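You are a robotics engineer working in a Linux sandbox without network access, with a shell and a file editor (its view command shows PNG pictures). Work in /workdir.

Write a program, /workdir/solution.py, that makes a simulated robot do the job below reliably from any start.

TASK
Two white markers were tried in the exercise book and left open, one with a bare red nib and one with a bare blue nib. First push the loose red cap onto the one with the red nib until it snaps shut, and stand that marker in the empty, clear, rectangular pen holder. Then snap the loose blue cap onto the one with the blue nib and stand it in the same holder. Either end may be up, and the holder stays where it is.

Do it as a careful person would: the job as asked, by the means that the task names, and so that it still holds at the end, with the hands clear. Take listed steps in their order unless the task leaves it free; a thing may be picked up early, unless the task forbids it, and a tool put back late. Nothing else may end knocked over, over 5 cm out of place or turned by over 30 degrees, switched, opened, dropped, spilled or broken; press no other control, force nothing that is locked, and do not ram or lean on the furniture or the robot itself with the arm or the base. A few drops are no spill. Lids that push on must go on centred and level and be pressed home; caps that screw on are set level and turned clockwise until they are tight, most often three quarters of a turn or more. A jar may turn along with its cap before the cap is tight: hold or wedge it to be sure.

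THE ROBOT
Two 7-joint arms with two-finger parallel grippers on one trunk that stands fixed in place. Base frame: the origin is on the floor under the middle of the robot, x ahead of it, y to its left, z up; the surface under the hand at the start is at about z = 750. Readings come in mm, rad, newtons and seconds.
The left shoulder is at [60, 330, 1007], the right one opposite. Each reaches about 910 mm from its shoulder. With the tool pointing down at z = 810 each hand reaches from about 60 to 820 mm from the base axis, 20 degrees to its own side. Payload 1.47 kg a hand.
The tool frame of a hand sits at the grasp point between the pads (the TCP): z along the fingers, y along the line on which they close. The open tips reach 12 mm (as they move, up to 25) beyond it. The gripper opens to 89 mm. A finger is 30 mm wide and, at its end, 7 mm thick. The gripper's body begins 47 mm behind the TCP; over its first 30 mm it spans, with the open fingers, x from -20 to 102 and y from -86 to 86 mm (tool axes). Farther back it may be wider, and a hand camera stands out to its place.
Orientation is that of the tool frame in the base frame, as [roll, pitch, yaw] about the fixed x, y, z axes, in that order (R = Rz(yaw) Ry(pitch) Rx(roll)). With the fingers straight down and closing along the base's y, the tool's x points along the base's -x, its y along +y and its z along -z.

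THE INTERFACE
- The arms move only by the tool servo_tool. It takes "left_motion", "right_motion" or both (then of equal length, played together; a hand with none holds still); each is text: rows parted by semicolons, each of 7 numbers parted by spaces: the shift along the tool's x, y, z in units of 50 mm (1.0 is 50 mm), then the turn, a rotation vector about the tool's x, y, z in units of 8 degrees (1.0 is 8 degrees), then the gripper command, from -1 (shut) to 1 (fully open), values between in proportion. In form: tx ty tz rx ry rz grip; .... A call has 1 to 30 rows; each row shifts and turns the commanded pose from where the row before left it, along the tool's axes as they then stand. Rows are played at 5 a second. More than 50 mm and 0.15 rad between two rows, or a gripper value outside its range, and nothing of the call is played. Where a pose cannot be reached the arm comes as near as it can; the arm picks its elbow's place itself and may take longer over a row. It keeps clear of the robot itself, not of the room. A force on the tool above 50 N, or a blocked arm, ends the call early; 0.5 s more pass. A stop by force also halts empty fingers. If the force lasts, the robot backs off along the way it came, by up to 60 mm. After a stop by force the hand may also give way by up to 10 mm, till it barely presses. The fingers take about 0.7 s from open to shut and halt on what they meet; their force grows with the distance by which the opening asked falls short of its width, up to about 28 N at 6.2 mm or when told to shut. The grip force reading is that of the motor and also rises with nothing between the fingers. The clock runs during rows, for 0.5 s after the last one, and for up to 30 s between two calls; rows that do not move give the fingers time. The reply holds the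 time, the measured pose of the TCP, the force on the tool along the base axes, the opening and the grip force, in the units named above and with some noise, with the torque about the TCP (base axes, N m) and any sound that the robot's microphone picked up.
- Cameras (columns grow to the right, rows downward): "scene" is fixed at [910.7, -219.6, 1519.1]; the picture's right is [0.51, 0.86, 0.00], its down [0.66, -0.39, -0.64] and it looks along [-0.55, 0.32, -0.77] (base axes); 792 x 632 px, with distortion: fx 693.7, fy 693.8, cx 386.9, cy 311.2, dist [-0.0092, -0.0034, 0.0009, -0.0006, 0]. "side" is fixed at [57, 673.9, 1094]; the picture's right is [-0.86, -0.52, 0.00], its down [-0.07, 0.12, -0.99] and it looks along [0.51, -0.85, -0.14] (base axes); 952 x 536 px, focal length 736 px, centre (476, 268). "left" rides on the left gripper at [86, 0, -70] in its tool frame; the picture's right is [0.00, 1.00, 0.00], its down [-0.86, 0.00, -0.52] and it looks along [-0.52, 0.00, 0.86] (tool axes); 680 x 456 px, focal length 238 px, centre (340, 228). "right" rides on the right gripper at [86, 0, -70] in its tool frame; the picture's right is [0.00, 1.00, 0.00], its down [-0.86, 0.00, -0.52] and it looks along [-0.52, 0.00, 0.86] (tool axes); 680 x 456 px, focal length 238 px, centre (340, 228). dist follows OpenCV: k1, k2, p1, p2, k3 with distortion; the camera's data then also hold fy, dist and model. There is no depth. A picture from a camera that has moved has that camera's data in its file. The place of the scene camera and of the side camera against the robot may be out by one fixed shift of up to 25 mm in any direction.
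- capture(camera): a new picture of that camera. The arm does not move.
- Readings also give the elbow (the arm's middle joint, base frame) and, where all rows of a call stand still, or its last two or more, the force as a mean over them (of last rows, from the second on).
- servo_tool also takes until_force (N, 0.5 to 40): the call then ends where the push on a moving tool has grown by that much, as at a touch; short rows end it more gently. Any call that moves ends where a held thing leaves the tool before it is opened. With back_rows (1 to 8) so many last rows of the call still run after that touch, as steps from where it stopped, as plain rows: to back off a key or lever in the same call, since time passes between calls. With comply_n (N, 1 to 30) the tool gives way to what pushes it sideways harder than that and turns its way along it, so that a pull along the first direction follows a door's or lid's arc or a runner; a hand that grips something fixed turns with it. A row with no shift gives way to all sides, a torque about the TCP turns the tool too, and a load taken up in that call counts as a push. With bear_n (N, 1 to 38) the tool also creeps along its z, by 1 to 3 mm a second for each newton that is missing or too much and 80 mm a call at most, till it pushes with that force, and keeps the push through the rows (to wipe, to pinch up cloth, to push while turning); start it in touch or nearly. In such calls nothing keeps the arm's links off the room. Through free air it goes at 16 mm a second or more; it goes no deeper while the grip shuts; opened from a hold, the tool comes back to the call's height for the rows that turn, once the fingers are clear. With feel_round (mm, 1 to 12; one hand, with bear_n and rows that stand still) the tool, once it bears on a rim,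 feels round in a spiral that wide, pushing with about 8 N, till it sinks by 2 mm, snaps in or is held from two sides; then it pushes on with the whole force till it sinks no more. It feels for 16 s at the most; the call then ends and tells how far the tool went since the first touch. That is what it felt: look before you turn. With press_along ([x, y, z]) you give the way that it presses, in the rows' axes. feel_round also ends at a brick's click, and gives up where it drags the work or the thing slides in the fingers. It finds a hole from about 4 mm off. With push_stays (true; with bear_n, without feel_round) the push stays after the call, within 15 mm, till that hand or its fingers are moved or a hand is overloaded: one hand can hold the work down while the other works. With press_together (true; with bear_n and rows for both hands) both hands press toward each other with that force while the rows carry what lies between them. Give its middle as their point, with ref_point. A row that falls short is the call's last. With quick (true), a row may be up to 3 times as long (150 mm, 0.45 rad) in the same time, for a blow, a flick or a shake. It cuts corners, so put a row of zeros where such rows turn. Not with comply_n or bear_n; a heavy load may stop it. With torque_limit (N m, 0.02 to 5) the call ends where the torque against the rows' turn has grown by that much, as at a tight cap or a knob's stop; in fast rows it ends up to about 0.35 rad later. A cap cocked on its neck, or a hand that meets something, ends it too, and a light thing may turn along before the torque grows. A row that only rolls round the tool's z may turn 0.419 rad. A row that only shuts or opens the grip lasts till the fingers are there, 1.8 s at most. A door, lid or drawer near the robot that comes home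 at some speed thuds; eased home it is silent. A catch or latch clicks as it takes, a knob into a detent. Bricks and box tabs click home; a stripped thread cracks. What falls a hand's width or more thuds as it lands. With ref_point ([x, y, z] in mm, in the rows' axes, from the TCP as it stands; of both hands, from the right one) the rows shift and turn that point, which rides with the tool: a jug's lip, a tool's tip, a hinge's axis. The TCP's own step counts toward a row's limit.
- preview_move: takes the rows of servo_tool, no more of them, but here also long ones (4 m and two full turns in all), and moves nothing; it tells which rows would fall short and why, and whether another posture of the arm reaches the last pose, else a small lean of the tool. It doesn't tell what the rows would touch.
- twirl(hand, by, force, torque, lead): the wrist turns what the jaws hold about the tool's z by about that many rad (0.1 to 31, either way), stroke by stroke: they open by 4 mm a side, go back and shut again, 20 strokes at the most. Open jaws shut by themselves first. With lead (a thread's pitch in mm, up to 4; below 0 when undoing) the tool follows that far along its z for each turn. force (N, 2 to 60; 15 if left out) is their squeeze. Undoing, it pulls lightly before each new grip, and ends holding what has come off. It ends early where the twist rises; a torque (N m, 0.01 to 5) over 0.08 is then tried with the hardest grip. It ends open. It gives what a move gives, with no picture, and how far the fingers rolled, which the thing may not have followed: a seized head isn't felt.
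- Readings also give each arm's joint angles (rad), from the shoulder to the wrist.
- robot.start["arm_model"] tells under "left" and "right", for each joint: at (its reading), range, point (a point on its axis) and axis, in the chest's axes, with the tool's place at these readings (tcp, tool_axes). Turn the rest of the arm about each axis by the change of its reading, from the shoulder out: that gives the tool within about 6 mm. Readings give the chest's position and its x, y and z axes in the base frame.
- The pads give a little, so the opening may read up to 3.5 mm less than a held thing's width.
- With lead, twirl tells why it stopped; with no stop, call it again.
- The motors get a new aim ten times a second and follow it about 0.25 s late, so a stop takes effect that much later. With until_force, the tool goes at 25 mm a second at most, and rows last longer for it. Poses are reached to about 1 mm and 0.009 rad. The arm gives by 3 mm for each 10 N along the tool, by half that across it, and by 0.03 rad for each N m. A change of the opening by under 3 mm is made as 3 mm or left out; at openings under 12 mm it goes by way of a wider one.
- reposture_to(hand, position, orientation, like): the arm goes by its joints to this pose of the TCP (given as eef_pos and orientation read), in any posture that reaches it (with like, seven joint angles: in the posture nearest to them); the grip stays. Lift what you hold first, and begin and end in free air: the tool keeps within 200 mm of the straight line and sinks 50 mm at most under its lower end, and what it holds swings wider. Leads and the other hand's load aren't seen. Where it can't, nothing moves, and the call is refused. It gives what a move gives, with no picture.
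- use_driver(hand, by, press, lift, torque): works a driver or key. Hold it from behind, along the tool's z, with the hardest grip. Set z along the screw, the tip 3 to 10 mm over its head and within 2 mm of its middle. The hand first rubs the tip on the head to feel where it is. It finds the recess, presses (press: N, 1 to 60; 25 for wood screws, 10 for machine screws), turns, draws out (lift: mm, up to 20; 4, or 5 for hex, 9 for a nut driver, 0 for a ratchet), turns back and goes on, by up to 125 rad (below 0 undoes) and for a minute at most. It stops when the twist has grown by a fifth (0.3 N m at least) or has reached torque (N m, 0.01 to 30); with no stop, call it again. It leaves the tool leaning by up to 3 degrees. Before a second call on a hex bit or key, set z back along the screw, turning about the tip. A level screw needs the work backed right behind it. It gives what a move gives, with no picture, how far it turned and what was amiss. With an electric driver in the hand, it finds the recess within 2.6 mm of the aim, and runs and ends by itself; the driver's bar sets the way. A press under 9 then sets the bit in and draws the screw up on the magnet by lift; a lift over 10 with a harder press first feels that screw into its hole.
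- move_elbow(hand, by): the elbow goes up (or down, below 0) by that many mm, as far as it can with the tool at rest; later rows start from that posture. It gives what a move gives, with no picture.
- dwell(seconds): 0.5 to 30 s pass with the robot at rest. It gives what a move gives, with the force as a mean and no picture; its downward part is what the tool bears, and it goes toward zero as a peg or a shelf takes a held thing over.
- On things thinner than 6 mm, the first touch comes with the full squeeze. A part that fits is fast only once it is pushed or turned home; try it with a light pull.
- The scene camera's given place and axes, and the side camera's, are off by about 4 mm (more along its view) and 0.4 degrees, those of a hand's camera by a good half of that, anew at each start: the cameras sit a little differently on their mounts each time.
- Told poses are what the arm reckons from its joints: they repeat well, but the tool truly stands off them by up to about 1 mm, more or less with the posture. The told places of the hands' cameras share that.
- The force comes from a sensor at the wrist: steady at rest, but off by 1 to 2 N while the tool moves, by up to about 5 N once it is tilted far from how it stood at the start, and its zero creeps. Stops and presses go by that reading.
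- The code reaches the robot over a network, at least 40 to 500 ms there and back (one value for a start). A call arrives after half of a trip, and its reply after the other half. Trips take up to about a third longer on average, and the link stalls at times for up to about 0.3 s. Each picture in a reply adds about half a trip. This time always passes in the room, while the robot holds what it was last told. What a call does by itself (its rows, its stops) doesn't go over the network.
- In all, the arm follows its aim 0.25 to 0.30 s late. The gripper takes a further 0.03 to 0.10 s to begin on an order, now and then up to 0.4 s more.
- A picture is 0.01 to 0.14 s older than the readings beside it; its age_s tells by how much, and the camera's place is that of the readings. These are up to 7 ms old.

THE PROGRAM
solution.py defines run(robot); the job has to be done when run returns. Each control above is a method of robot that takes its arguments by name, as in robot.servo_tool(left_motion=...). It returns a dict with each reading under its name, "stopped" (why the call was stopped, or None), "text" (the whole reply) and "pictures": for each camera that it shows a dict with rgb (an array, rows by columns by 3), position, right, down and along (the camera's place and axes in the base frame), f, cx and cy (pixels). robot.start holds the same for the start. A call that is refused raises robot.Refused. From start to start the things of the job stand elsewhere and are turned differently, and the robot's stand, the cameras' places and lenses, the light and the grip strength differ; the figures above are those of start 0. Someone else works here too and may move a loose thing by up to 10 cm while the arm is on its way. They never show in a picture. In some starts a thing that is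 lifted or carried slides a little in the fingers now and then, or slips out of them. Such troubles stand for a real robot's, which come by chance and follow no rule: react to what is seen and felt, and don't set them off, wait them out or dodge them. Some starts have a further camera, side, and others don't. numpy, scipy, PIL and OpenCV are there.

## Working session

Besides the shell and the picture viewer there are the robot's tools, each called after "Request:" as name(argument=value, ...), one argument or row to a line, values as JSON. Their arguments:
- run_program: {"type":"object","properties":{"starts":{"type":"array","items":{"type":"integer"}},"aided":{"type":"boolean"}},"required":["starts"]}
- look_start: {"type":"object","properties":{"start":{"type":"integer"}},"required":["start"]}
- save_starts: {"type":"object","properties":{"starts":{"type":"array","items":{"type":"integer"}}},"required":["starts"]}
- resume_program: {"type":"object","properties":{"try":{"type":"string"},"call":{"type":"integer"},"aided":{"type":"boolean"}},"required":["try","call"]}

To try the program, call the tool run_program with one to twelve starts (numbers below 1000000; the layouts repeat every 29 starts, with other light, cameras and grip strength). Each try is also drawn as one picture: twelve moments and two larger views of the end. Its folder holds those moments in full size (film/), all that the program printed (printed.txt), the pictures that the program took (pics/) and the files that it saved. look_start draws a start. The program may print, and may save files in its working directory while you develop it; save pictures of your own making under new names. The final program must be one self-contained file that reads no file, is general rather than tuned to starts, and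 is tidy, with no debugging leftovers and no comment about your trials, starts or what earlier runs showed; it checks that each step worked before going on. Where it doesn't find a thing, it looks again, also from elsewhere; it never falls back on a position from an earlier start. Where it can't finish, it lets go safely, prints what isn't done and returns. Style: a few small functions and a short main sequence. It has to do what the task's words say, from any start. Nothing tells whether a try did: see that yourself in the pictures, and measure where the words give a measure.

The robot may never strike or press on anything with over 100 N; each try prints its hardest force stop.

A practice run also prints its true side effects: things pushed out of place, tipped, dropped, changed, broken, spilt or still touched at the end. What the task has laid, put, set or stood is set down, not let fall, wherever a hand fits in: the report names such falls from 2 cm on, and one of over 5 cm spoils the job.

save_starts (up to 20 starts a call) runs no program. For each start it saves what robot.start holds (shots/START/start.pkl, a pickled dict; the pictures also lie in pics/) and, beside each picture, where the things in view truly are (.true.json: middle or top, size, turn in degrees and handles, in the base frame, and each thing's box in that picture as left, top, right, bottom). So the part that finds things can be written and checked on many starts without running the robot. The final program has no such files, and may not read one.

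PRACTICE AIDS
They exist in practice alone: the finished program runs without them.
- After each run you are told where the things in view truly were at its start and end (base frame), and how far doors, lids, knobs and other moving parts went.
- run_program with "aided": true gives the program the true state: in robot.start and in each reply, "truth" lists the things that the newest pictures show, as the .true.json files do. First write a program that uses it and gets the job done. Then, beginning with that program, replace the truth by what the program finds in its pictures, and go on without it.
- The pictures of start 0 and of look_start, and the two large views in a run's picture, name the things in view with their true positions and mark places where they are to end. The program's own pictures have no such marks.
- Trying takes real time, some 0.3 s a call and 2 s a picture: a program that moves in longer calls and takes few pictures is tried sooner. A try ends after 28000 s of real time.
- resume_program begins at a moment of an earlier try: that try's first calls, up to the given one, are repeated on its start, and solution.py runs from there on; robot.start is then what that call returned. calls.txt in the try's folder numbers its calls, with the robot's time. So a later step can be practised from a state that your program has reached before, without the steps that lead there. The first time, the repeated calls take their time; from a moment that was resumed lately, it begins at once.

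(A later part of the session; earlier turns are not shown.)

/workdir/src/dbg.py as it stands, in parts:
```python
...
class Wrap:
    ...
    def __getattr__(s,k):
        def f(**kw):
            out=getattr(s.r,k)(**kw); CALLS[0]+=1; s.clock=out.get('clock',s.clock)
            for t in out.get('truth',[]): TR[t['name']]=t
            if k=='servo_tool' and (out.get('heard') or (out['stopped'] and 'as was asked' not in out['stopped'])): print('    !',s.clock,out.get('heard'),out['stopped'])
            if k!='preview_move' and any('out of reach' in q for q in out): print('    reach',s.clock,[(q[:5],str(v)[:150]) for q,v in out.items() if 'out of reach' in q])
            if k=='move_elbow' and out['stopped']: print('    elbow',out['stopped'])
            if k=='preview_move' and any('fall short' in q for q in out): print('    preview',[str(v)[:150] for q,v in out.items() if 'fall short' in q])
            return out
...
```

```bash
cd /workdir && for s in 6; do echo == $s; cut -c1-200 runs/023_start$s/log.txt | uniq | head -150; done; echo == 16; cut -c1-200 runs/023_start16/log.txt | grep -v '^      v' | grep -v 'found pen'; for s in 21 4 9 24; do echo == $s; grep -v '^  [a-z]' runs/023_start$s/log.txt | grep -v '^      v'; grep seek runs/023_start$s/log.txt; done
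```

```text
== 6
    reach 5.1 [('right', 'row 1')]
    reach 10.2 [('left ', 'row 1')]
    reach 14.8 [('right', 'row 1')]
    reach 19.2 [('right', 'row 1')]
    reach 23.7 [('left ', 'row 1')]
    reach 28.2 [('left ', 'row 1')]
      v2 1.28 1.28 1.28
      v2 0.49 0.43 0.43
      v2 0.89 0.87 0.84
      v2 0.52 0.51 0.44
      v2 0.91 0.89 0.88
    reach 37.7 [('right', 'row 1')]
      v3 1.31 1.31 1.31
  found pen holder [525.5 -69.9 750. ] err [0.5 0.1] 0
    reach 43.6 [('right', 'row 1')]
      v4 0.55 0.09
  found red marker [ 589.1 -199.1  758. ] err [-0.8  0.8  0. ] tilt 90/90 yaw 173/117.0
  chose right [ 490.9 -186.6  776.5] [ -7.3   0.  180. ] room 13
    reach 52.5 [('right', 'row 1')]
      v5 0.69 0.69
  grab right red marker 15.6 err [-1.4  0.6  0. ] tilt 90/90 yaw 173/-96.0 t 64.8 call 36
    reach 72.0 [('right', 'row 1')]
    reach 76.7 [('left ', 'row 1')]
      v6 0.91 0.43 0.42
  found red cap [550.5 149.5 750. ] err [ 0.5 -0.5  0. ] tilt 0/0 yaw 0/-90.0
  chose left [550.5 149.5 789. ] [-180.    0.  180.] room 95
    reach 82.2 [('left ', 'row 1')]
      v7 0.90
  grab left red cap 14.8 err [ 1.3 -0.2  0. ] tilt 0/0 yaw 0/-90.0 t 94.1 call 53
    reach 99.8 [('left ', 'row 1')]
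  chose right [ 364.7 -158.2  851. ] [-75.6   0.  -90. ] room 55
    reach 109.0 [('right', 'row 1')]
  feel right True left [-0.5 -0.7 19.2] foot [ 359.6 -140.7  753.2] F [0.  0.5 0.8] el 1189 J7 -2.63
    ! 122.7 thud stopped in row 14 (left hand): the held thing left the tool; the commanded pose is now the measured one
the red cap slipped out of the left hand
    reach 127.6 [('left ', 'row 1')]
    reach 135.3 [('right', 'row 1')]
    reach 142.6 [('left ', 'row 1')]
      v8 1.32 1.32 1.32
  found pen holder [525.  -70.8 750. ] err [ 0.  -0.8] 0
    reach 148.7 [('left ', 'row 1')]
      v9 0.89 0.44 0.43
  found red cap [ 356.6 -112.8  750. ] err [0.6 0.2 0. ] tilt 0/0 yaw 0/-100.0
  chose left [ 356.6 -112.8  789. ] [-180.    0.  180.] room 41
    reach 155.2 [('left ', 'row 1')]
      v10 0.91
  grab left red cap 15.2 err [ 1.6 -0.7  0. ] tilt 0/0 yaw 0/-100.0 t 167.4 call 87
    ! 171.6 thud stopped in row 8 (left hand): the held thing left the tool; the commanded pose is now the measured one
the red cap slipped out of the left hand
    reach 174.9 [('left ', 'row 1')]
    reach 180.8 [('left ', 'row 1')]
      v11 1.32 1.32 1.32
  found pen holder [525.2 -70.4 750. ] err [ 0.2 -0.4] 0
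    reach 187.4 [('left ', 'row 1')]
      v12 0.88 0.50 0.42
    reach 191.4 [('left ', 'row 1')]
      v13 0.90 0.43 0.42
  found red cap [405.9  84.3 750. ] err [-0.1 -0.7  0. ] tilt 0/0 yaw 0/-174.0
  chose left [405.9  84.3 789. ] [-150.    0.  180.] room 15
    reach 198.0 [('left ', 'row 1')]
      v14 0.90
  grab left red cap 14.8 err [1.2 1.2 0. ] tilt 0/0 yaw 0/-174.0 t 209.7 call 113
    ! 214.5 thud stopped in row 11 (left hand): the held thing left the tool; the commanded pose is now the measured one
the red cap slipped out of the left hand
    reach 217.0 [('left ', 'row 1')]
    reach 222.9 [('left ', 'row 1')]
      v15 1.32 1.32 1.32
  found pen holder [525.4 -70.4 750. ] err [ 0.4 -0.4] -0
    reach 230.0 [('left ', 'row 1')]
      v16 0.84 0.78 0.74
    reach 234.0 [('left ', 'row 1')]
      v17 0.87 0.80 0.75
  found red cap [460.6 233.  758. ] err [ 0.4 -0.5  1. ] tilt 90/94 yaw -103/167.0
  chose left [453.4 202.9 780.7] [ 76.5   0.  150. ] room 6
    reach 242.1 [('left ', 'row 1')]
      v18 0.86
  grab left red cap 14.0 err [ 0.  -1.6  1. ] tilt 90/94 yaw -104/167.0 t 252.9 call 138
  chose left [560.   62.3 783.5] [  89.9    0.  -120.1] room 52
    reach 260.8 [('left ', 'row 1')]
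  feel left True left [ 0.5  0.3 17.9] foot [560.5  40.3 751.9] F [-0.3 -0.1  1.1] el 1209 J7 -2.51
    reach 281.9 [('left ', 'row 1')]
      v19 0.90 0.42 0.42
  found red cap [561.6  40.7 750. ] err [ 0.6 -0.3  0. ] tilt 0/0 yaw 0/161.0
  chose left [561.6  40.7 789. ] [-165.    0.  180.] room 15
    reach 288.1 [('left ', 'row 1')]
      v20 0.90
  grab left red cap 14.8 err [1.6 1.  0. ] tilt 0/0 yaw 0/160.0 t 299.7 call 161
    reach 305.9 [('left ', 'row 1')]
  chose right [ 362.8 -198.6  851. ] [-81.4   0.  -90. ] room 62
    reach 314.1 [('right', 'row 1')]
  feel right True left [ 0.6 -0.1 21.2] foot [ 360.6 -180.1  755.2] F [-0.3  0.2  0.7] el 1193 J7 -2.63
    reach 328.9 [('left ', 'row 1')]
  refit red marker v21 score 0.47 [-8.4  5.8  0. ] err [-0.5  3.5 -3.7] tilt 0/4 yaw -87/-81.0
  refit red cap v21 score 0.68 [-3.   2.8  5.2] err [-1.3  0.5 -2.4] tilt 11/0 yaw 157/124.0
    reach 333.8 [('left ', 'row 1')]
  refit red marker v23 score 0.48 [ 0.  -0.6  0.2] err [-0.5  3.6 -3.7] tilt 0/4 yaw -82/-81.0
  refit red cap v23 score 0.70 [-0.4  1.5 -2.1] err [-1.7  0.9 -4. ] tilt 4/10 yaw -26/124.0
  feel left True left [-0.2 -0.6 31.9] foot [ 359.6 -175.3  887.7] F [0.  0.1 0.2] el 1232 J7 0.71
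    ! 352.4 None stopped in row 2 (left hand): it sank and bears again, or is held from two sides; the commanded pose is now the measured one
  seek [ 355.4 -181.2  879.4] [-4.7, -5.2, -8.1]
the red cap does not slide over the nib
    reach 358.5 [('left ', 'row 1')]
    reach 366.1 [('right', 'row 1')]
    reach 372.4 [('right', 'row 1')]
      v25 1.31 1.31 1.30
  found pen holder [525.5 -69.9 750. ] err [0.5 0.1] 0
  chose right [ 382.4 -124.1  859.6] [-84.3   0.  -90.4] room 45
    reach 385.8 [('right', 'row 1')]
  feel right True left [ 0.4 -0.6 14.5] foot [ 380.9 -100.3  748.6] F [-0.6  0.1  0.9] el 1230 J7 -2.95
    ! 398.6 thud stopped in row 6 (left hand): the held thing left the tool; the commanded pose is now the measured one
the red cap slipped out of the left hand
    reach 401.8 [('left ', 'row 1')]
    reach 409.1 [('right', 'row 1')]
    reach 416.4 [('left ', 'row 1')]
      v26 1.33 1.33 1.33
  found pen holder [525.1 -70.4 750. ] err [ 0.1 -0.4] -0
    reach 423.1 [('left ', 'row 1')]
      v27 0.88 0.76 0.54
    reach 427.7 [('left ', 'row 1')]
      v28 0.85 0.76 0.75
  found red cap [554.7  -9.3 758. ] err [ 0.1 -0.3  1. ] tilt 90/94 yaw 92/-177.0
  chose left [553.7  21.7 780.7] [-88.2   0.  150. ] room 18
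    reach 436.3 [('left ', 'row 1')]
      v29 0.81
  grab left red cap 14.0 err [0.5 1.3 1. ] tilt 90/94 yaw 92/-177.0 t 447.4 call 228
  chose left [564.9  62.9 782.7] [  77.9    0.  -119.9] room 61
    reach 460.5 [('left ', 'row 1')]
  feel left True left [ 0.3 -0.3 17.9] foot [560.5  39.6 751.9] F [0.  0.1 1.1] el 1183 J7 -2.40
    reach 481.8 [('left ', 'row 1')]
      v30 0.90 0.43 0.42
  found red cap [559.3  39.7 750. ] err [ 0.3 -0.3  0. ] tilt 0/0 yaw 0/-17.0
  chose left [559.3  39.7 789. ] [-150.    0.  180.] room 23
    reach 488.6 [('left ', 'row 1')]
      v31 0.90
  grab left red cap 15.2 err [1.5 0.2 0. ] tilt 0/0 yaw 0/-17.0 t 500.4 call 252
    ! 504.9 thud stopped in row 9 (left hand): the held thing left the tool; the commanded pose is now the measured one
the red cap slipped out of the left hand
    reach 507.9 [('left ', 'row 1')]
    reach 513.8 [('left ', 'row 1')]
      v32 1.32 1.32 1.32
  found pen holder [525.4 -70.4 750. ] err [ 0.4 -0.4] 0
    reach 520.6 [('left ', 'row 1')]
      v33 0.88 0.81 0.74
    reach 524.8 [('left ', 'row 1')]
      v34 0.89 0.77 0.71
  found red cap [543. 332. 758.] err [-0.1  0.5  1. ] tilt 90/94 yaw 78/165.0
  chose left [549.7 362.2 780.7] [-102.5    0.   150. ] room 232
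    reach 532.3 [('left ', 'row 1')]
      v35 0.80
  grab left red cap 13.6 err [0.2 1.3 1. ] tilt 90/94 yaw 78/164.0 t 543.0 call 277
== 16
    reach 5.2 [('right', 'row 1')]
    reach 10.5 [('left ', 'row 1')]
    reach 15.3 [('right', 'row 1')]
    reach 20.1 [('right', 'row 1')]
    reach 24.9 [('left ', 'row 1')]
    reach 29.6 [('left ', 'row 1')]
    reach 38.3 [('right', 'row 1')]
    reach 44.3 [('right', 'row 1')]
  found red marker [ 640.5 -199.   758. ] err [0.6 1.2 0. ] tilt 90/90 yaw 172/117.0
  chose right [ 559.  -189.1  779.7] [ -17.5    0.  -164. ] room 13
    reach 52.9 [('right', 'row 1')]
  grab right red marker 16.0 err [-0.7  2.9  0. ] tilt 90/90 yaw 172/-108.0 t 64.7 call 35
    reach 72.1 [('right', 'row 1')]
    reach 77.1 [('left ', 'row 1')]
  found red cap [600.7 149.9 750. ] err [ 0.7 -0.1  0. ] tilt 0/0 yaw 0/-90.0
  chose left [600.7 149.9 789. ] [-180.    0.  180.] room 95
    reach 83.0 [('left ', 'row 1')]
  grab left red cap 15.0 err [ 1.3 -0.7  0. ] tilt 0/0 yaw 0/-90.0 t 95.4 call 52
    reach 101.3 [('left ', 'row 1')]
  chose right [ 420.1 -159.1  835.5] [-94.7   0.  -90. ] room 52
    reach 109.7 [('right', 'row 1')]
  feel right True left [ 1.1  0.8 21.4] foot [ 420.9 -159.   755.4] F [ 1.4 -2.5 -0.3] el 1188 J7 -2.94
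    reach 124.4 [('left ', 'row 1')]
  refit red marker v8 score 0.62 [-2.2 -0.8 -0.6] err [ 0.4 -0.9  1.3] tilt 17/16 yaw 85/-96.0
  refit red cap v8 score 0.70 [ 1.5 -0.8  3.4] err [ 2.2 -2.1  0.4] tilt 20/16 yaw 103/-125.0
  feel left True left [ 1.3  7.  23.9] foot [ 424.5 -123.7  882. ] F [-0.1  0.2 -0.7] el 1266 J7 0.04
    ! 142.8 None stopped in row 2 (left hand): it sank and bears again, or is held from two sides; the commanded pose is now the measured one
  seek [ 428.1 -129.3  864.5] [3.6, -4.2, -17.7]
  feel left True left [0.4 1.5 8.9] foot  F [0.  0.2 0.3] el 1277 J7 0.05
    ! 175.7 snap None
  press True 22 [-2.2  6.8 21.3] [-2.2  6.7 22.5] [-2.   9.2 23.5] [-0.2  0.1 -0.4] [ 421.3 -106.4  936.2]
    reach 182.9 [('left ', 'row 1')]
the left arm hangs too low to go down to the desk
    reach 187.6 [('left ', 'row 1')]
    reach 194.9 [('right', 'row 1')]
    reach 202.0 [('left ', 'row 1')]
    reach 208.6 [('left ', 'row 1')]
  chose right [ 399.4 -155.8  837. ] [-81.4   0.  -90. ] room 50
    reach 216.9 [('right', 'row 1')]
  feel right True left [-0.4 -0.9 18.9] foot [ 399.7 -160.9  752.9] F [ 1.2 -2.4  0. ] el 1186 J7 -2.99
    reach 233.7 [('left ', 'row 1')]
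  grab left capped red marker 14.3 err [0.5 0.7 1.3] tilt 17/20 yaw 99/-83.0 t 239.2 call 124
  chose left [ 576.2  -68.5 1075. ] [ 142.3    0.  -149.3] room 63
    reach 250.0 [('right', 'row 1')]
    reach 256.8 [('left ', 'row 1')]
    reach 262.8 [('right', 'row 1')]
  refit capped red marker v11 score 0.45 [-3.   2.1  0.2] err [ 0.9  2.1 -2.6] tilt 0/3 yaw 133/-99.0
  feel left True left [-1.5  0.3 12.9] foot [580.9 -72.2 750.9] F [-0.5  0.   0. ] el 1257 J7 0.29
  feel left False left [ 0.  -0.6  0.3] foot [580.8 -73.9 753.1] F [-0.4  0.  -0.9] el 1229 J7 0.17
    reach 293.0 [('left ', 'row 1')]
    reach 297.6 [('right', 'row 1')]
    reach 302.3 [('right', 'row 1')]
    reach 308.1 [('right', 'row 1')]
    reach 312.5 [('right', 'row 1')]
  in holder [ 42.9   1.1 135. ] [[594.0, -80.0, 824.0], 12] t 312.5
    reach 316.5 [('right', 'row 1')]
    reach 322.8 [('right', 'row 1')]
  found blue marker [ 480.5 -179.2  759. ] err [0.3 0.7 0. ] tilt 90/90 yaw 87/86.0
  chose right [ 482.5 -118.1  779.7] [-102.8    0.  -164. ] room 3
    reach 329.3 [('right', 'row 1')]
  grab right blue marker 18.0 err [2.6 0.9 0. ] tilt 90/90 yaw 87/167.0 t 340.8 call 178
    reach 346.5 [('right', 'row 1')]
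    reach 351.9 [('left ', 'row 1')]
  found blue cap [480.9 119.4 750. ] err [0.9 0.4 0.5] tilt 0/0 yaw 0/-90.0
  chose left [480.9 119.4 789. ] [-180.    0.  180.] room 123
    reach 357.8 [('left ', 'row 1')]
  grab left blue cap 19.7 err [1.4 0.5 0.5] tilt 0/0 yaw 0/-90.0 t 370.3 call 195
    reach 376.2 [('left ', 'row 1')]
  chose right [400.4 -83.4 816.3] [-83.7   0.  -90. ] room 50
    reach 384.8 [('right', 'row 1')]
  feel right True left [-0.4  0.8 20.7] foot [399.7 -79.3 754.7] F [ 1.2 -2.7  0.2] el 1175 J7 -2.84
    reach 399.1 [('left ', 'row 1')]
  refit blue marker v21 score 0.55 [-1.3 -1.1  0. ] err [-0.1  0.   1.1] tilt 16/16 yaw 96/-86.0
  refit blue cap v21 score 0.72 [1.3 0.4 0. ] err [ 2.4 -1.3 -0.3] tilt 16/16 yaw 97/-115.0
  feel left True left [0.7 1.3 7.3] foot [397.6 -55.6 843.4] F [0.2 0.5 0.4] el 1291 J7 0.29
  feel left True left [0.7 2.9 9.1] foot  F [-0.2 -0.1 -0.2] el 1297 J7 0.22
    ! 436.9 snap None
  press True 16 [-2.7  7.5 21.3] [-3.2  8.2 23.3] [-3.3  8.1 23.7] [-0.1 -0.1 -0.7] [393.  -32.1 917.9]
    reach 444.5 [('left ', 'row 1')]
the left arm hangs too low to go down to the desk
    reach 448.9 [('left ', 'row 1')]
    reach 457.2 [('right', 'row 1')]
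    reach 464.5 [('left ', 'row 1')]
    reach 471.2 [('left ', 'row 1')]
  chose right [ 420.  -122.3  817.6] [-89.7  -0.  -90. ] room 60
    reach 480.6 [('right', 'row 1')]
  feel right True left [-0.3 -0.8 19. ] foot [ 419.7 -121.1  753. ] F [ 1.5 -2.5  0. ] el 1180 J7 -2.85
    reach 497.4 [('left ', 'row 1')]
the left arm hangs too low to go down to the desk
    reach 501.9 [('left ', 'row 1')]
    reach 509.7 [('right', 'row 1')]
    reach 516.9 [('left ', 'row 1')]
    reach 523.4 [('left ', 'row 1')]
  chose right [ 419.8 -162.3  817.6] [-94.7   0.  -90. ] room 89
    reach 530.9 [('right', 'row 1')]
  feel right True left [ 0.2  0.5 19.1] foot [ 420.1 -159.7  753.1] F [ 1.6 -2.7 -0.2] el 1203 J7 -2.92
    reach 547.9 [('left ', 'row 1')]
the left arm hangs too low to go down to the desk
    reach 552.6 [('left ', 'row 1')]
    reach 560.1 [('right', 'row 1')]
    reach 567.7 [('left ', 'row 1')]
    reach 574.3 [('left ', 'row 1')]
  chose right [ 400.6 -102.2  817.6] [-73.9   0.  -90. ] room 50
    reach 582.7 [('right', 'row 1')]
  feel right True left [-1.  -0.6 19.2] foot [ 398.9 -100.7  753.2] F [ 1.3 -2.8 -0.2] el 1174 J7 -2.72
    reach 599.2 [('left ', 'row 1')]
  grab left capped blue marker 19.7 err [0.4 0.2 0.9] tilt 16/17 yaw 106/-75.0 t 605.1 call 302
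  chose left [ 542.5  -89.6 1052.5] [ 139.     0.  -149.8] room 53
    reach 615.9 [('right', 'row 1')]
    reach 622.9 [('left ', 'row 1')]
    reach 628.8 [('right', 'row 1')]
  refit capped blue marker v26 score 0.66 [-0.8  1.7  0. ] err [ 0.3 -0.7 -1. ] tilt 0/1 yaw 8/-102.0
  feel left True left [-0.1  0.1 14.3] foot [546.6 -93.4 752.3] F [ 0.  -0.3 -0.2] el 1256 J7 0.33
  feel left False left [-0.3 -0.2  0.1] foot [546.  -93.7 754.3] F [ 0.1 -0.2 -0.9] el 1268 J7 0.74
    reach 659.2 [('left ', 'row 1')]
    reach 663.8 [('right', 'row 1')]
    reach 668.9 [('right', 'row 1')]
    reach 674.9 [('right', 'row 1')]
    reach 679.2 [('right', 'row 1')]
  in holder [-35.2  -1.1 113.5] [[535.0, -88.0, 814.0], 10] t 679.2
    reach 683.5 [('right', 'row 1')]
END t 683.5 calls 342
== 21
    reach 4.8 [('right', 'row 1')]
    reach 9.7 [('left ', 'row 1')]
    reach 13.9 [('right', 'row 1')]
    reach 17.8 [('right', 'row 1')]
    reach 22.0 [('left ', 'row 1')]
    reach 25.9 [('left ', 'row 1')]
    reach 37.2 [('right', 'row 1')]
    reach 43.2 [('right', 'row 1')]
    reach 51.4 [('right', 'row 1')]
    reach 69.6 [('right', 'row 1')]
    reach 74.0 [('left ', 'row 1')]
    reach 79.0 [('left ', 'row 1')]
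    reach 95.4 [('left ', 'row 1')]
    reach 103.3 [('right', 'row 1')]
    short feel right [0.2 5.3 2.3] [2.02, -0.74, -2.22, 2.43, 0.81, 1.25, -2.62]
    reach 118.3 [('left ', 'row 1')]
    reach 123.5 [('left ', 'row 1')]
    ! 159.7 snap None
    reach 164.4 [('left ', 'row 1')]
    reach 178.2 [('right', 'row 1')]
    reach 184.4 [('left ', 'row 1')]
    reach 190.5 [('right', 'row 1')]
    reach 218.4 [('left ', 'row 1')]
    reach 222.7 [('right', 'row 1')]
    reach 227.0 [('right', 'row 1')]
    reach 232.2 [('right', 'row 1')]
    reach 235.8 [('right', 'row 1')]
    reach 240.7 [('left ', 'row 1')]
    reach 244.4 [('left ', 'row 1')]
    reach 248.6 [('right', 'row 1')]
    reach 254.5 [('right', 'row 1')]
    reach 260.4 [('right', 'row 1')]
    reach 277.2 [('right', 'row 1')]
    reach 281.3 [('left ', 'row 1')]
    reach 286.4 [('left ', 'row 1')]
    reach 302.7 [('left ', 'row 1')]
    reach 310.0 [('right', 'row 1')]
    reach 324.5 [('left ', 'row 1')]
    ! 357.0 snap None
    reach 362.5 [('left ', 'row 1')]
    reach 377.1 [('right', 'row 1')]
    reach 382.8 [('left ', 'row 1')]
    reach 388.4 [('right', 'row 1')]
    reach 416.6 [('left ', 'row 1')]
    reach 420.9 [('right', 'row 1')]
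    reach 425.3 [('right', 'row 1')]
    reach 430.6 [('right', 'row 1')]
    reach 434.1 [('right', 'row 1')]
    reach 439.6 [('left ', 'row 1')]
    reach 443.4 [('left ', 'row 1')]
END t 443.4 calls 267
== 4
    reach 4.8 [('right', 'row 1')]
    reach 9.6 [('left ', 'row 1')]
    reach 13.7 [('right', 'row 1')]
    reach 17.3 [('right', 'row 1')]
    reach 21.3 [('left ', 'row 1')]
    reach 24.9 [('left ', 'row 1')]
    reach 33.6 [('right', 'row 1')]
    reach 39.4 [('right', 'row 1')]
    reach 47.6 [('right', 'row 1')]
    reach 65.7 [('right', 'row 1')]
    reach 69.9 [('left ', 'row 1')]
    reach 75.6 [('left ', 'row 1')]
    reach 92.6 [('left ', 'row 1')]
    reach 99.9 [('right', 'row 1')]
    reach 114.6 [('left ', 'row 1')]
    ! 130.8 None stopped in row 2 (left hand): it sank and bears again, or is held from two sides; the commanded pose is now the measured one
    ! 156.6 snap None
    reach 161.2 [('left ', 'row 1')]
    reach 173.9 [('right', 'row 1')]
    reach 179.7 [('left ', 'row 1')]
    reach 185.1 [('right', 'row 1')]
    reach 212.1 [('left ', 'row 1')]
    reach 216.3 [('right', 'row 1')]
    reach 220.5 [('right', 'row 1')]
    reach 225.2 [('right', 'row 1')]
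    reach 228.7 [('right', 'row 1')]
    reach 233.1 [('left ', 'row 1')]
    reach 236.6 [('left ', 'row 1')]
    reach 240.9 [('right', 'row 1')]
    reach 246.6 [('right', 'row 1')]
    reach 252.3 [('right', 'row 1')]
    reach 267.7 [('right', 'row 1')]
    reach 271.7 [('left ', 'row 1')]
    reach 276.1 [('left ', 'row 1')]
    reach 291.4 [('left ', 'row 1')]
    reach 298.8 [('right', 'row 1')]
    reach 313.0 [('left ', 'row 1')]
    ! 340.5 snap None
    reach 345.9 [('left ', 'row 1')]
    reach 359.8 [('right', 'row 1')]
    reach 365.2 [('left ', 'row 1')]
    reach 370.6 [('right', 'row 1')]
    reach 397.5 [('left ', 'row 1')]
    reach 401.7 [('right', 'row 1')]
    reach 405.9 [('right', 'row 1')]
    reach 410.6 [('right', 'row 1')]
    reach 413.9 [('right', 'row 1')]
    reach 418.5 [('left ', 'row 1')]
    reach 421.8 [('left ', 'row 1')]
END t 421.8 calls 258
  seek [ 424.3 -160.8  868. ] [3.0, -0.3, -16.2]
== 9
    reach 5.0 [('right', 'row 1')]
    reach 10.1 [('left ', 'row 1')]
    reach 14.7 [('right', 'row 1')]
    reach 19.0 [('right', 'row 1')]
    reach 23.4 [('left ', 'row 1')]
    reach 27.7 [('left ', 'row 1')]
    reach 36.0 [('left ', 'row 1')]
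    reach 41.3 [('left ', 'row 1')]
    reach 46.1 [('right', 'row 1')]
    reach 55.0 [('right', 'row 1')]
    reach 74.0 [('right', 'row 1')]
    reach 78.6 [('left ', 'row 1')]
    reach 85.1 [('left ', 'row 1')]
    reach 103.7 [('left ', 'row 1')]
    reach 110.9 [('right', 'row 1')]
    reach 126.1 [('left ', 'row 1')]
    ! 162.1 snap None
    reach 167.3 [('left ', 'row 1')]
    reach 180.9 [('right', 'row 1')]
    reach 187.5 [('left ', 'row 1')]
    reach 193.3 [('right', 'row 1')]
    reach 222.0 [('left ', 'row 1')]
    reach 226.4 [('right', 'row 1')]
    reach 231.2 [('left ', 'row 1')]
    reach 236.9 [('left ', 'row 1')]
    reach 241.7 [('right', 'row 1')]
    reach 245.7 [('right', 'row 1')]
    reach 250.3 [('left ', 'row 1')]
    reach 254.0 [('left ', 'row 1')]
    reach 259.7 [('left ', 'row 1')]
    reach 264.1 [('right', 'row 1')]
    reach 270.6 [('right', 'row 1')]
    reach 288.4 [('right', 'row 1')]
    reach 293.0 [('left ', 'row 1')]
    reach 298.5 [('left ', 'row 1')]
    reach 316.0 [('left ', 'row 1')]
    reach 323.2 [('right', 'row 1')]
    reach 339.5 [('left ', 'row 1')]
    ! 375.0 snap None
    reach 381.5 [('left ', 'row 1')]
    reach 396.7 [('right', 'row 1')]
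    reach 402.7 [('left ', 'row 1')]
    reach 408.5 [('right', 'row 1')]
    reach 437.6 [('left ', 'row 1')]
    reach 442.1 [('right', 'row 1')]
    reach 447.1 [('left ', 'row 1')]
    reach 452.6 [('left ', 'row 1')]
    reach 457.4 [('right', 'row 1')]
    reach 461.4 [('right', 'row 1')]
    reach 466.0 [('left ', 'row 1')]
    reach 469.8 [('left ', 'row 1')]
END t 469.8 calls 266
== 24
    reach 5.0 [('right', 'row 1')]
    reach 10.0 [('left ', 'row 1')]
    reach 14.3 [('right', 'row 1')]
    reach 18.5 [('right', 'row 1')]
    reach 22.8 [('left ', 'row 1')]
    reach 27.2 [('left ', 'row 1')]
    reach 35.9 [('right', 'row 1')]
    reach 42.1 [('right', 'row 1')]
    reach 51.1 [('right', 'row 1')]
    reach 70.1 [('right', 'row 1')]
    reach 74.6 [('left ', 'row 1')]
    reach 79.6 [('left ', 'row 1')]
    reach 96.7 [('left ', 'row 1')]
    reach 105.0 [('right', 'row 1')]
    reach 120.1 [('left ', 'row 1')]
    ! 158.9 snap None
    reach 164.3 [('left ', 'row 1')]
    reach 178.4 [('right', 'row 1')]
    reach 184.9 [('left ', 'row 1')]
    reach 190.9 [('right', 'row 1')]
    reach 219.6 [('left ', 'row 1')]
    reach 224.0 [('right', 'row 1')]
    reach 228.7 [('right', 'row 1')]
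    reach 234.0 [('right', 'row 1')]
    reach 237.7 [('right', 'row 1')]
    reach 243.0 [('left ', 'row 1')]
    reach 246.6 [('left ', 'row 1')]
    reach 252.4 [('left ', 'row 1')]
    reach 256.8 [('right', 'row 1')]
    reach 263.1 [('right', 'row 1')]
    reach 280.3 [('right', 'row 1')]
    reach 284.6 [('left ', 'row 1')]
    reach 289.8 [('left ', 'row 1')]
    reach 306.7 [('left ', 'row 1')]
    reach 314.2 [('right', 'row 1')]
    reach 328.8 [('left ', 'row 1')]
    ! 366.9 snap None
    reach 373.5 [('left ', 'row 1')]
    reach 388.6 [('right', 'row 1')]
    reach 394.7 [('left ', 'row 1')]
    reach 400.4 [('right', 'row 1')]
    reach 429.3 [('left ', 'row 1')]
    reach 433.7 [('right', 'row 1')]
    reach 439.0 [('left ', 'row 1')]
    reach 444.8 [('left ', 'row 1')]
    reach 449.4 [('right', 'row 1')]
    reach 453.1 [('right', 'row 1')]
    reach 457.6 [('left ', 'row 1')]
    reach 461.3 [('left ', 'row 1')]
END t 461.3 calls 269
```

View /workdir/runs/023_start6/film.png

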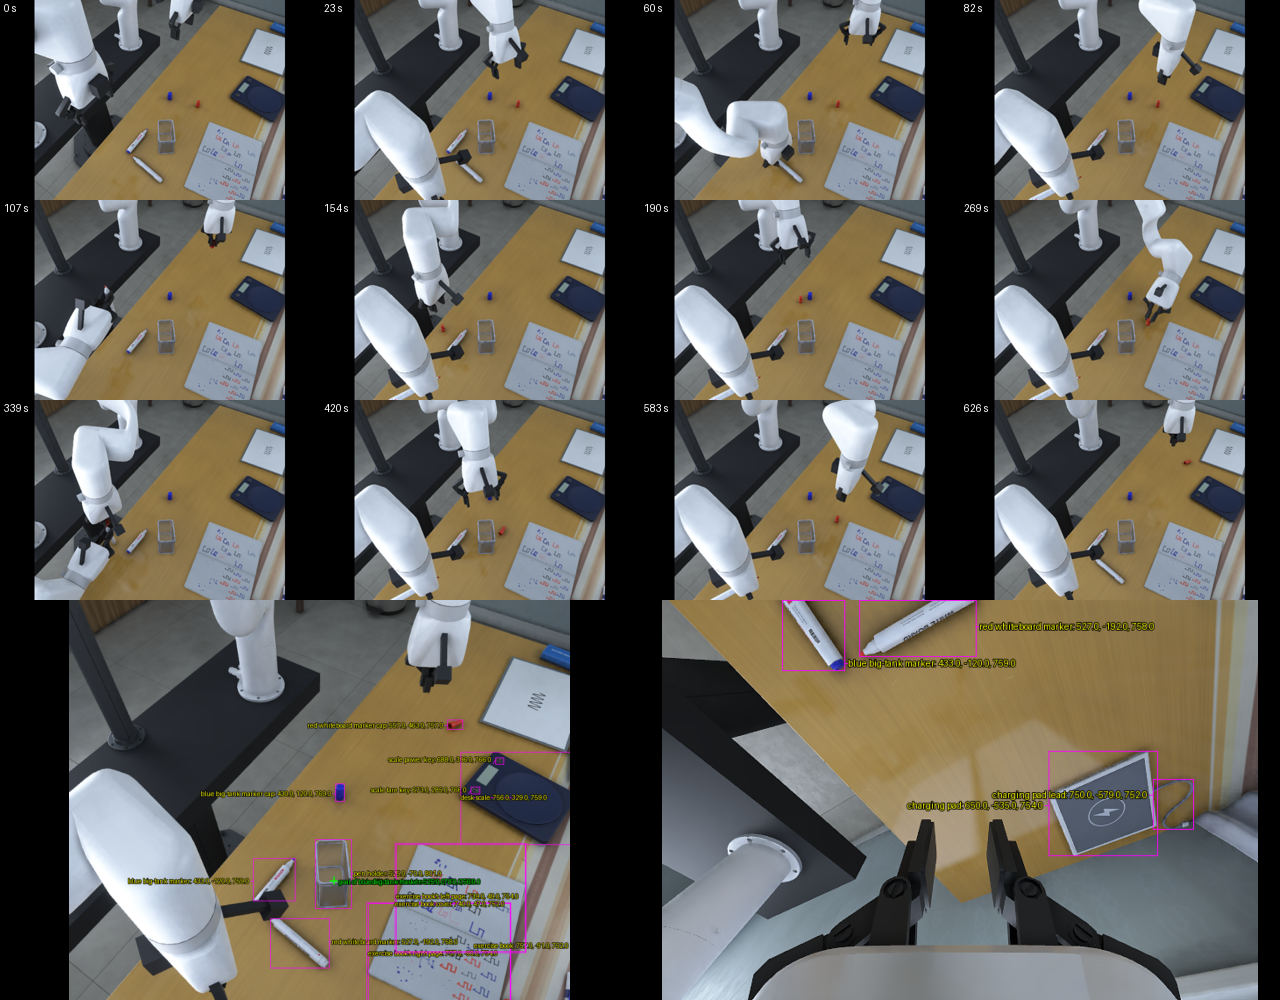

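```bash
cd /workdir && sed -i "s/if k!='preview_move' and any('out of reach'/if k=='servo_tool' and any('out of reach'/" src/dbg.py; for f in runs/01[3-9]_*/log.txt runs/023_*/log.txt; do n=$(grep -c "slipped" $f); g=$(grep -c "  grab" $f); echo -n "$(echo $f | cut -d/ -f2):$n/$g "; done; echo; for f in runs/01[3-9]_*/log.txt runs/023_*/log.txt; do if grep -q slipped $f; then echo $f; grep -E "  grab|left the tool|slipped|refit" $f | cut -c1-130 | grep -v '^the' | awk '{ if ($1=="grab") print "   ",$1,$2,$3,$4,$5,$6,"t",$(NF-2); else if ($1=="refit") { match($0,/\[[^]]*\]/); print "      refit",$2,$3,$4,substr($0,RSTART,RLENGTH)} else print "      SLIP",$2,$3,$6,$7}'; fi; done | head -150
```

```text
013_start11:0/6 013_start17:1/8 013_start19:1/8 013_start2:0/6 013_start3:0/1 013_start7:0/6 014_start16:0/2 014_start18:0/5 014_start20:0/6 014_start23:1/7 014_start24:1/5 014_start3:0/6 014_start6:2/8 014_start9:0/6 015_start16:0/0 016_start16:0/5 016_start18:0/6 016_start24:0/8 016_start6:0/2 017_start18:0/0 018_start11:0/0 019_start16:0/5 019_start21:0/2 019_start3:0/6 019_start4:0/6 019_start5:0/6 019_start6:0/2 023_start16:0/6 023_start21:0/6 023_start24:0/6 023_start4:0/6 023_start6:6/10 023_start9:0/6 
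runs/013_start17/log.txt
    grab right red marker 15.6 err t 74.6
    grab left red cap 14.8 err t 102.8
      refit red marker v9 [0. 0. 0.]
      refit red cap v9 [-0.9  1.9 -0.4]
    grab left capped red marker 14.4 t 187.3
      refit capped red marker [0.4 3.6 0. ]
    grab right blue marker 17.7 err t 281.3
    grab left blue cap 19.6 err t 309.6
      SLIP 315.3 thud row 9
    grab left blue cap 18.4 err t 353.1
    grab left blue cap 19.9 err t 408.2
      refit blue marker v26 [-0.8  0.6  0. ]
      refit blue cap v26 [-1.7  1.5  0.9]
    grab left capped blue marker 19.6 t 491.6
      refit capped blue marker [1.5 1.5 0.6]
runs/013_start19/log.txt
    grab right red marker 15.6 err t 51.5
    grab left red cap 14.9 err t 74.1
      SLIP 77.5 thud row 6
    grab left red cap 13.7 err t 106.6
    grab left red cap 14.9 err t 147.9
      refit red marker v15 [-1.9 -3.   1.1]
      refit red cap v15 [ 0.8  0.  -0.8]
    grab left capped red marker 13.9 t 210.0
      refit capped red marker [-0.6  1.9 -0.8]
    grab right blue marker 17.5 err t 284.4
    grab left blue cap 19.7 err t 305.3
      refit blue marker v26 [0. 0. 0.]
      refit blue cap v26 [1.5 0.2 0.8]
    grab left capped blue marker 19.7 t 371.1
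      refit capped blue marker [-0.4  1.5 -0.8]
runs/014_start23/log.txt
    grab right red marker 15.7 err t 54.3
    grab left red cap 14.8 err t 77.9
      SLIP 79.7 None row 6
    grab left red cap 14.8 err t 106.0
      refit red marker v11 [-0.8 -5.2  2.8]
      refit red cap v11 [-2.6  2.6  3.7]
      refit red marker v13 [0.  0.2 0. ]
      refit red cap v13 [ 0.2  0.  -0.4]
    grab left capped red marker 13.7 t 175.3
      refit capped red marker [-1.5  3.2  0. ]
    grab right blue marker 17.6 err t 253.8
    grab left blue cap 19.6 err t 274.6
      refit blue marker v24 [-1.9 -0.4  0.4]
      refit blue cap v24 [-0.2  0.6 -0.8]
    grab left capped blue marker 19.6 t 339.3
      refit capped blue marker [-0.6  1.5  0.2]
runs/014_start24/log.txt
    grab right red marker 15.6 err t 57.0
    grab left red cap 14.7 err t 83.2
      refit red marker v8 [-0.2 -1.1  0.4]
      refit red cap v8 [-0.4  1.3 -1.1]
    grab left red cap 14.1 err t 163.8
      refit red marker v11 [ 0.6  0.8 -0.9]
      refit red cap v11 [-3.  10.5  0.8]
      refit red marker v13 [ 0.4  0.  -0.8]
      refit red cap v13 [0.  0.6 0.4]
    grab left red cap 13.6 err t 269.1
      refit red marker v16 [0. 0. 0.]
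      refit red cap v16 [ 0.6  6.6 -0.4]
      refit red marker v18 [ 0.6 -0.6  0.8]
      refit red cap v18 [-0.2  0.2  0.2]
    grab left red cap 13.6 err t 370.5
      refit red marker v21 [ 0.  -0.2  0. ]
      refit red cap v21 [-3.8 12.8  0. ]
      refit red marker v23 [0.2 0.4 0.4]
      refit red cap v23 [0.  0.8 0.4]
      SLIP 426.4 None row 24
runs/014_start6/log.txt
    grab right red marker 15.6 err t 54.8
    grab left red cap 14.8 err t 80.6
      SLIP 84.8 thud row 7
    grab left red cap 14.0 err t 115.0
    grab left red cap 14.8 err t 158.5
      refit red marker v13 [-0.4 -4.9  2.8]
      refit red cap v13 [-0.2  2.2 -3.1]
      refit red marker v15 [0. 0. 0.]
      refit red cap v15 [-0.2  0.   0.4]
    grab left red cap 14.0 err t 240.6
      refit red marker v18 [-0.9 -0.8  0.8]
      refit red cap v18 [ 0.8  3.  -1.1]
    grab left red cap 14.0 err t 339.0
      refit red marker v21 [-2.2  0.   0.4]
      refit red cap v21 [ 1.1  2.2 -0.9]
    grab left red cap 14.4 err t 439.0
      refit red marker v24 [-1.7 -3.   1.5]
      refit red cap v24 [ 1.5 -0.8  1.2]
    grab left red cap 14.8 err t 540.0
      SLIP 541.9 None row 7
runs/023_start6/log.txt
    grab right red marker 15.6 err t 64.8
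    grab left red cap 14.8 err t 94.1
      SLIP 122.7 thud row 14
    grab left red cap 15.2 err t 167.4
      SLIP 171.6 thud row 8
    grab left red cap 14.8 err t 209.7
      SLIP 214.5 thud row 11
    grab left red cap 14.0 err t 252.9
    grab left red cap 14.8 err t 299.7
      refit red marker v21 [-8.4  5.8  0. ]
      refit red cap v21 [-3.   2.8  5.2]
      refit red marker v23 [ 0.  -0.6  0.2]
      refit red cap v23 [-0.4  1.5 -2.1]
      SLIP 398.6 thud row 6
    grab left red cap 14.0 err t 447.4
    grab left red cap 15.2 err t 500.4
      SLIP 504.9 thud row 9
    grab left red cap 13.6 err t 543.0
    grab left red cap 14.8 err t 594.9
      SLIP 599.5 thud row 9
```

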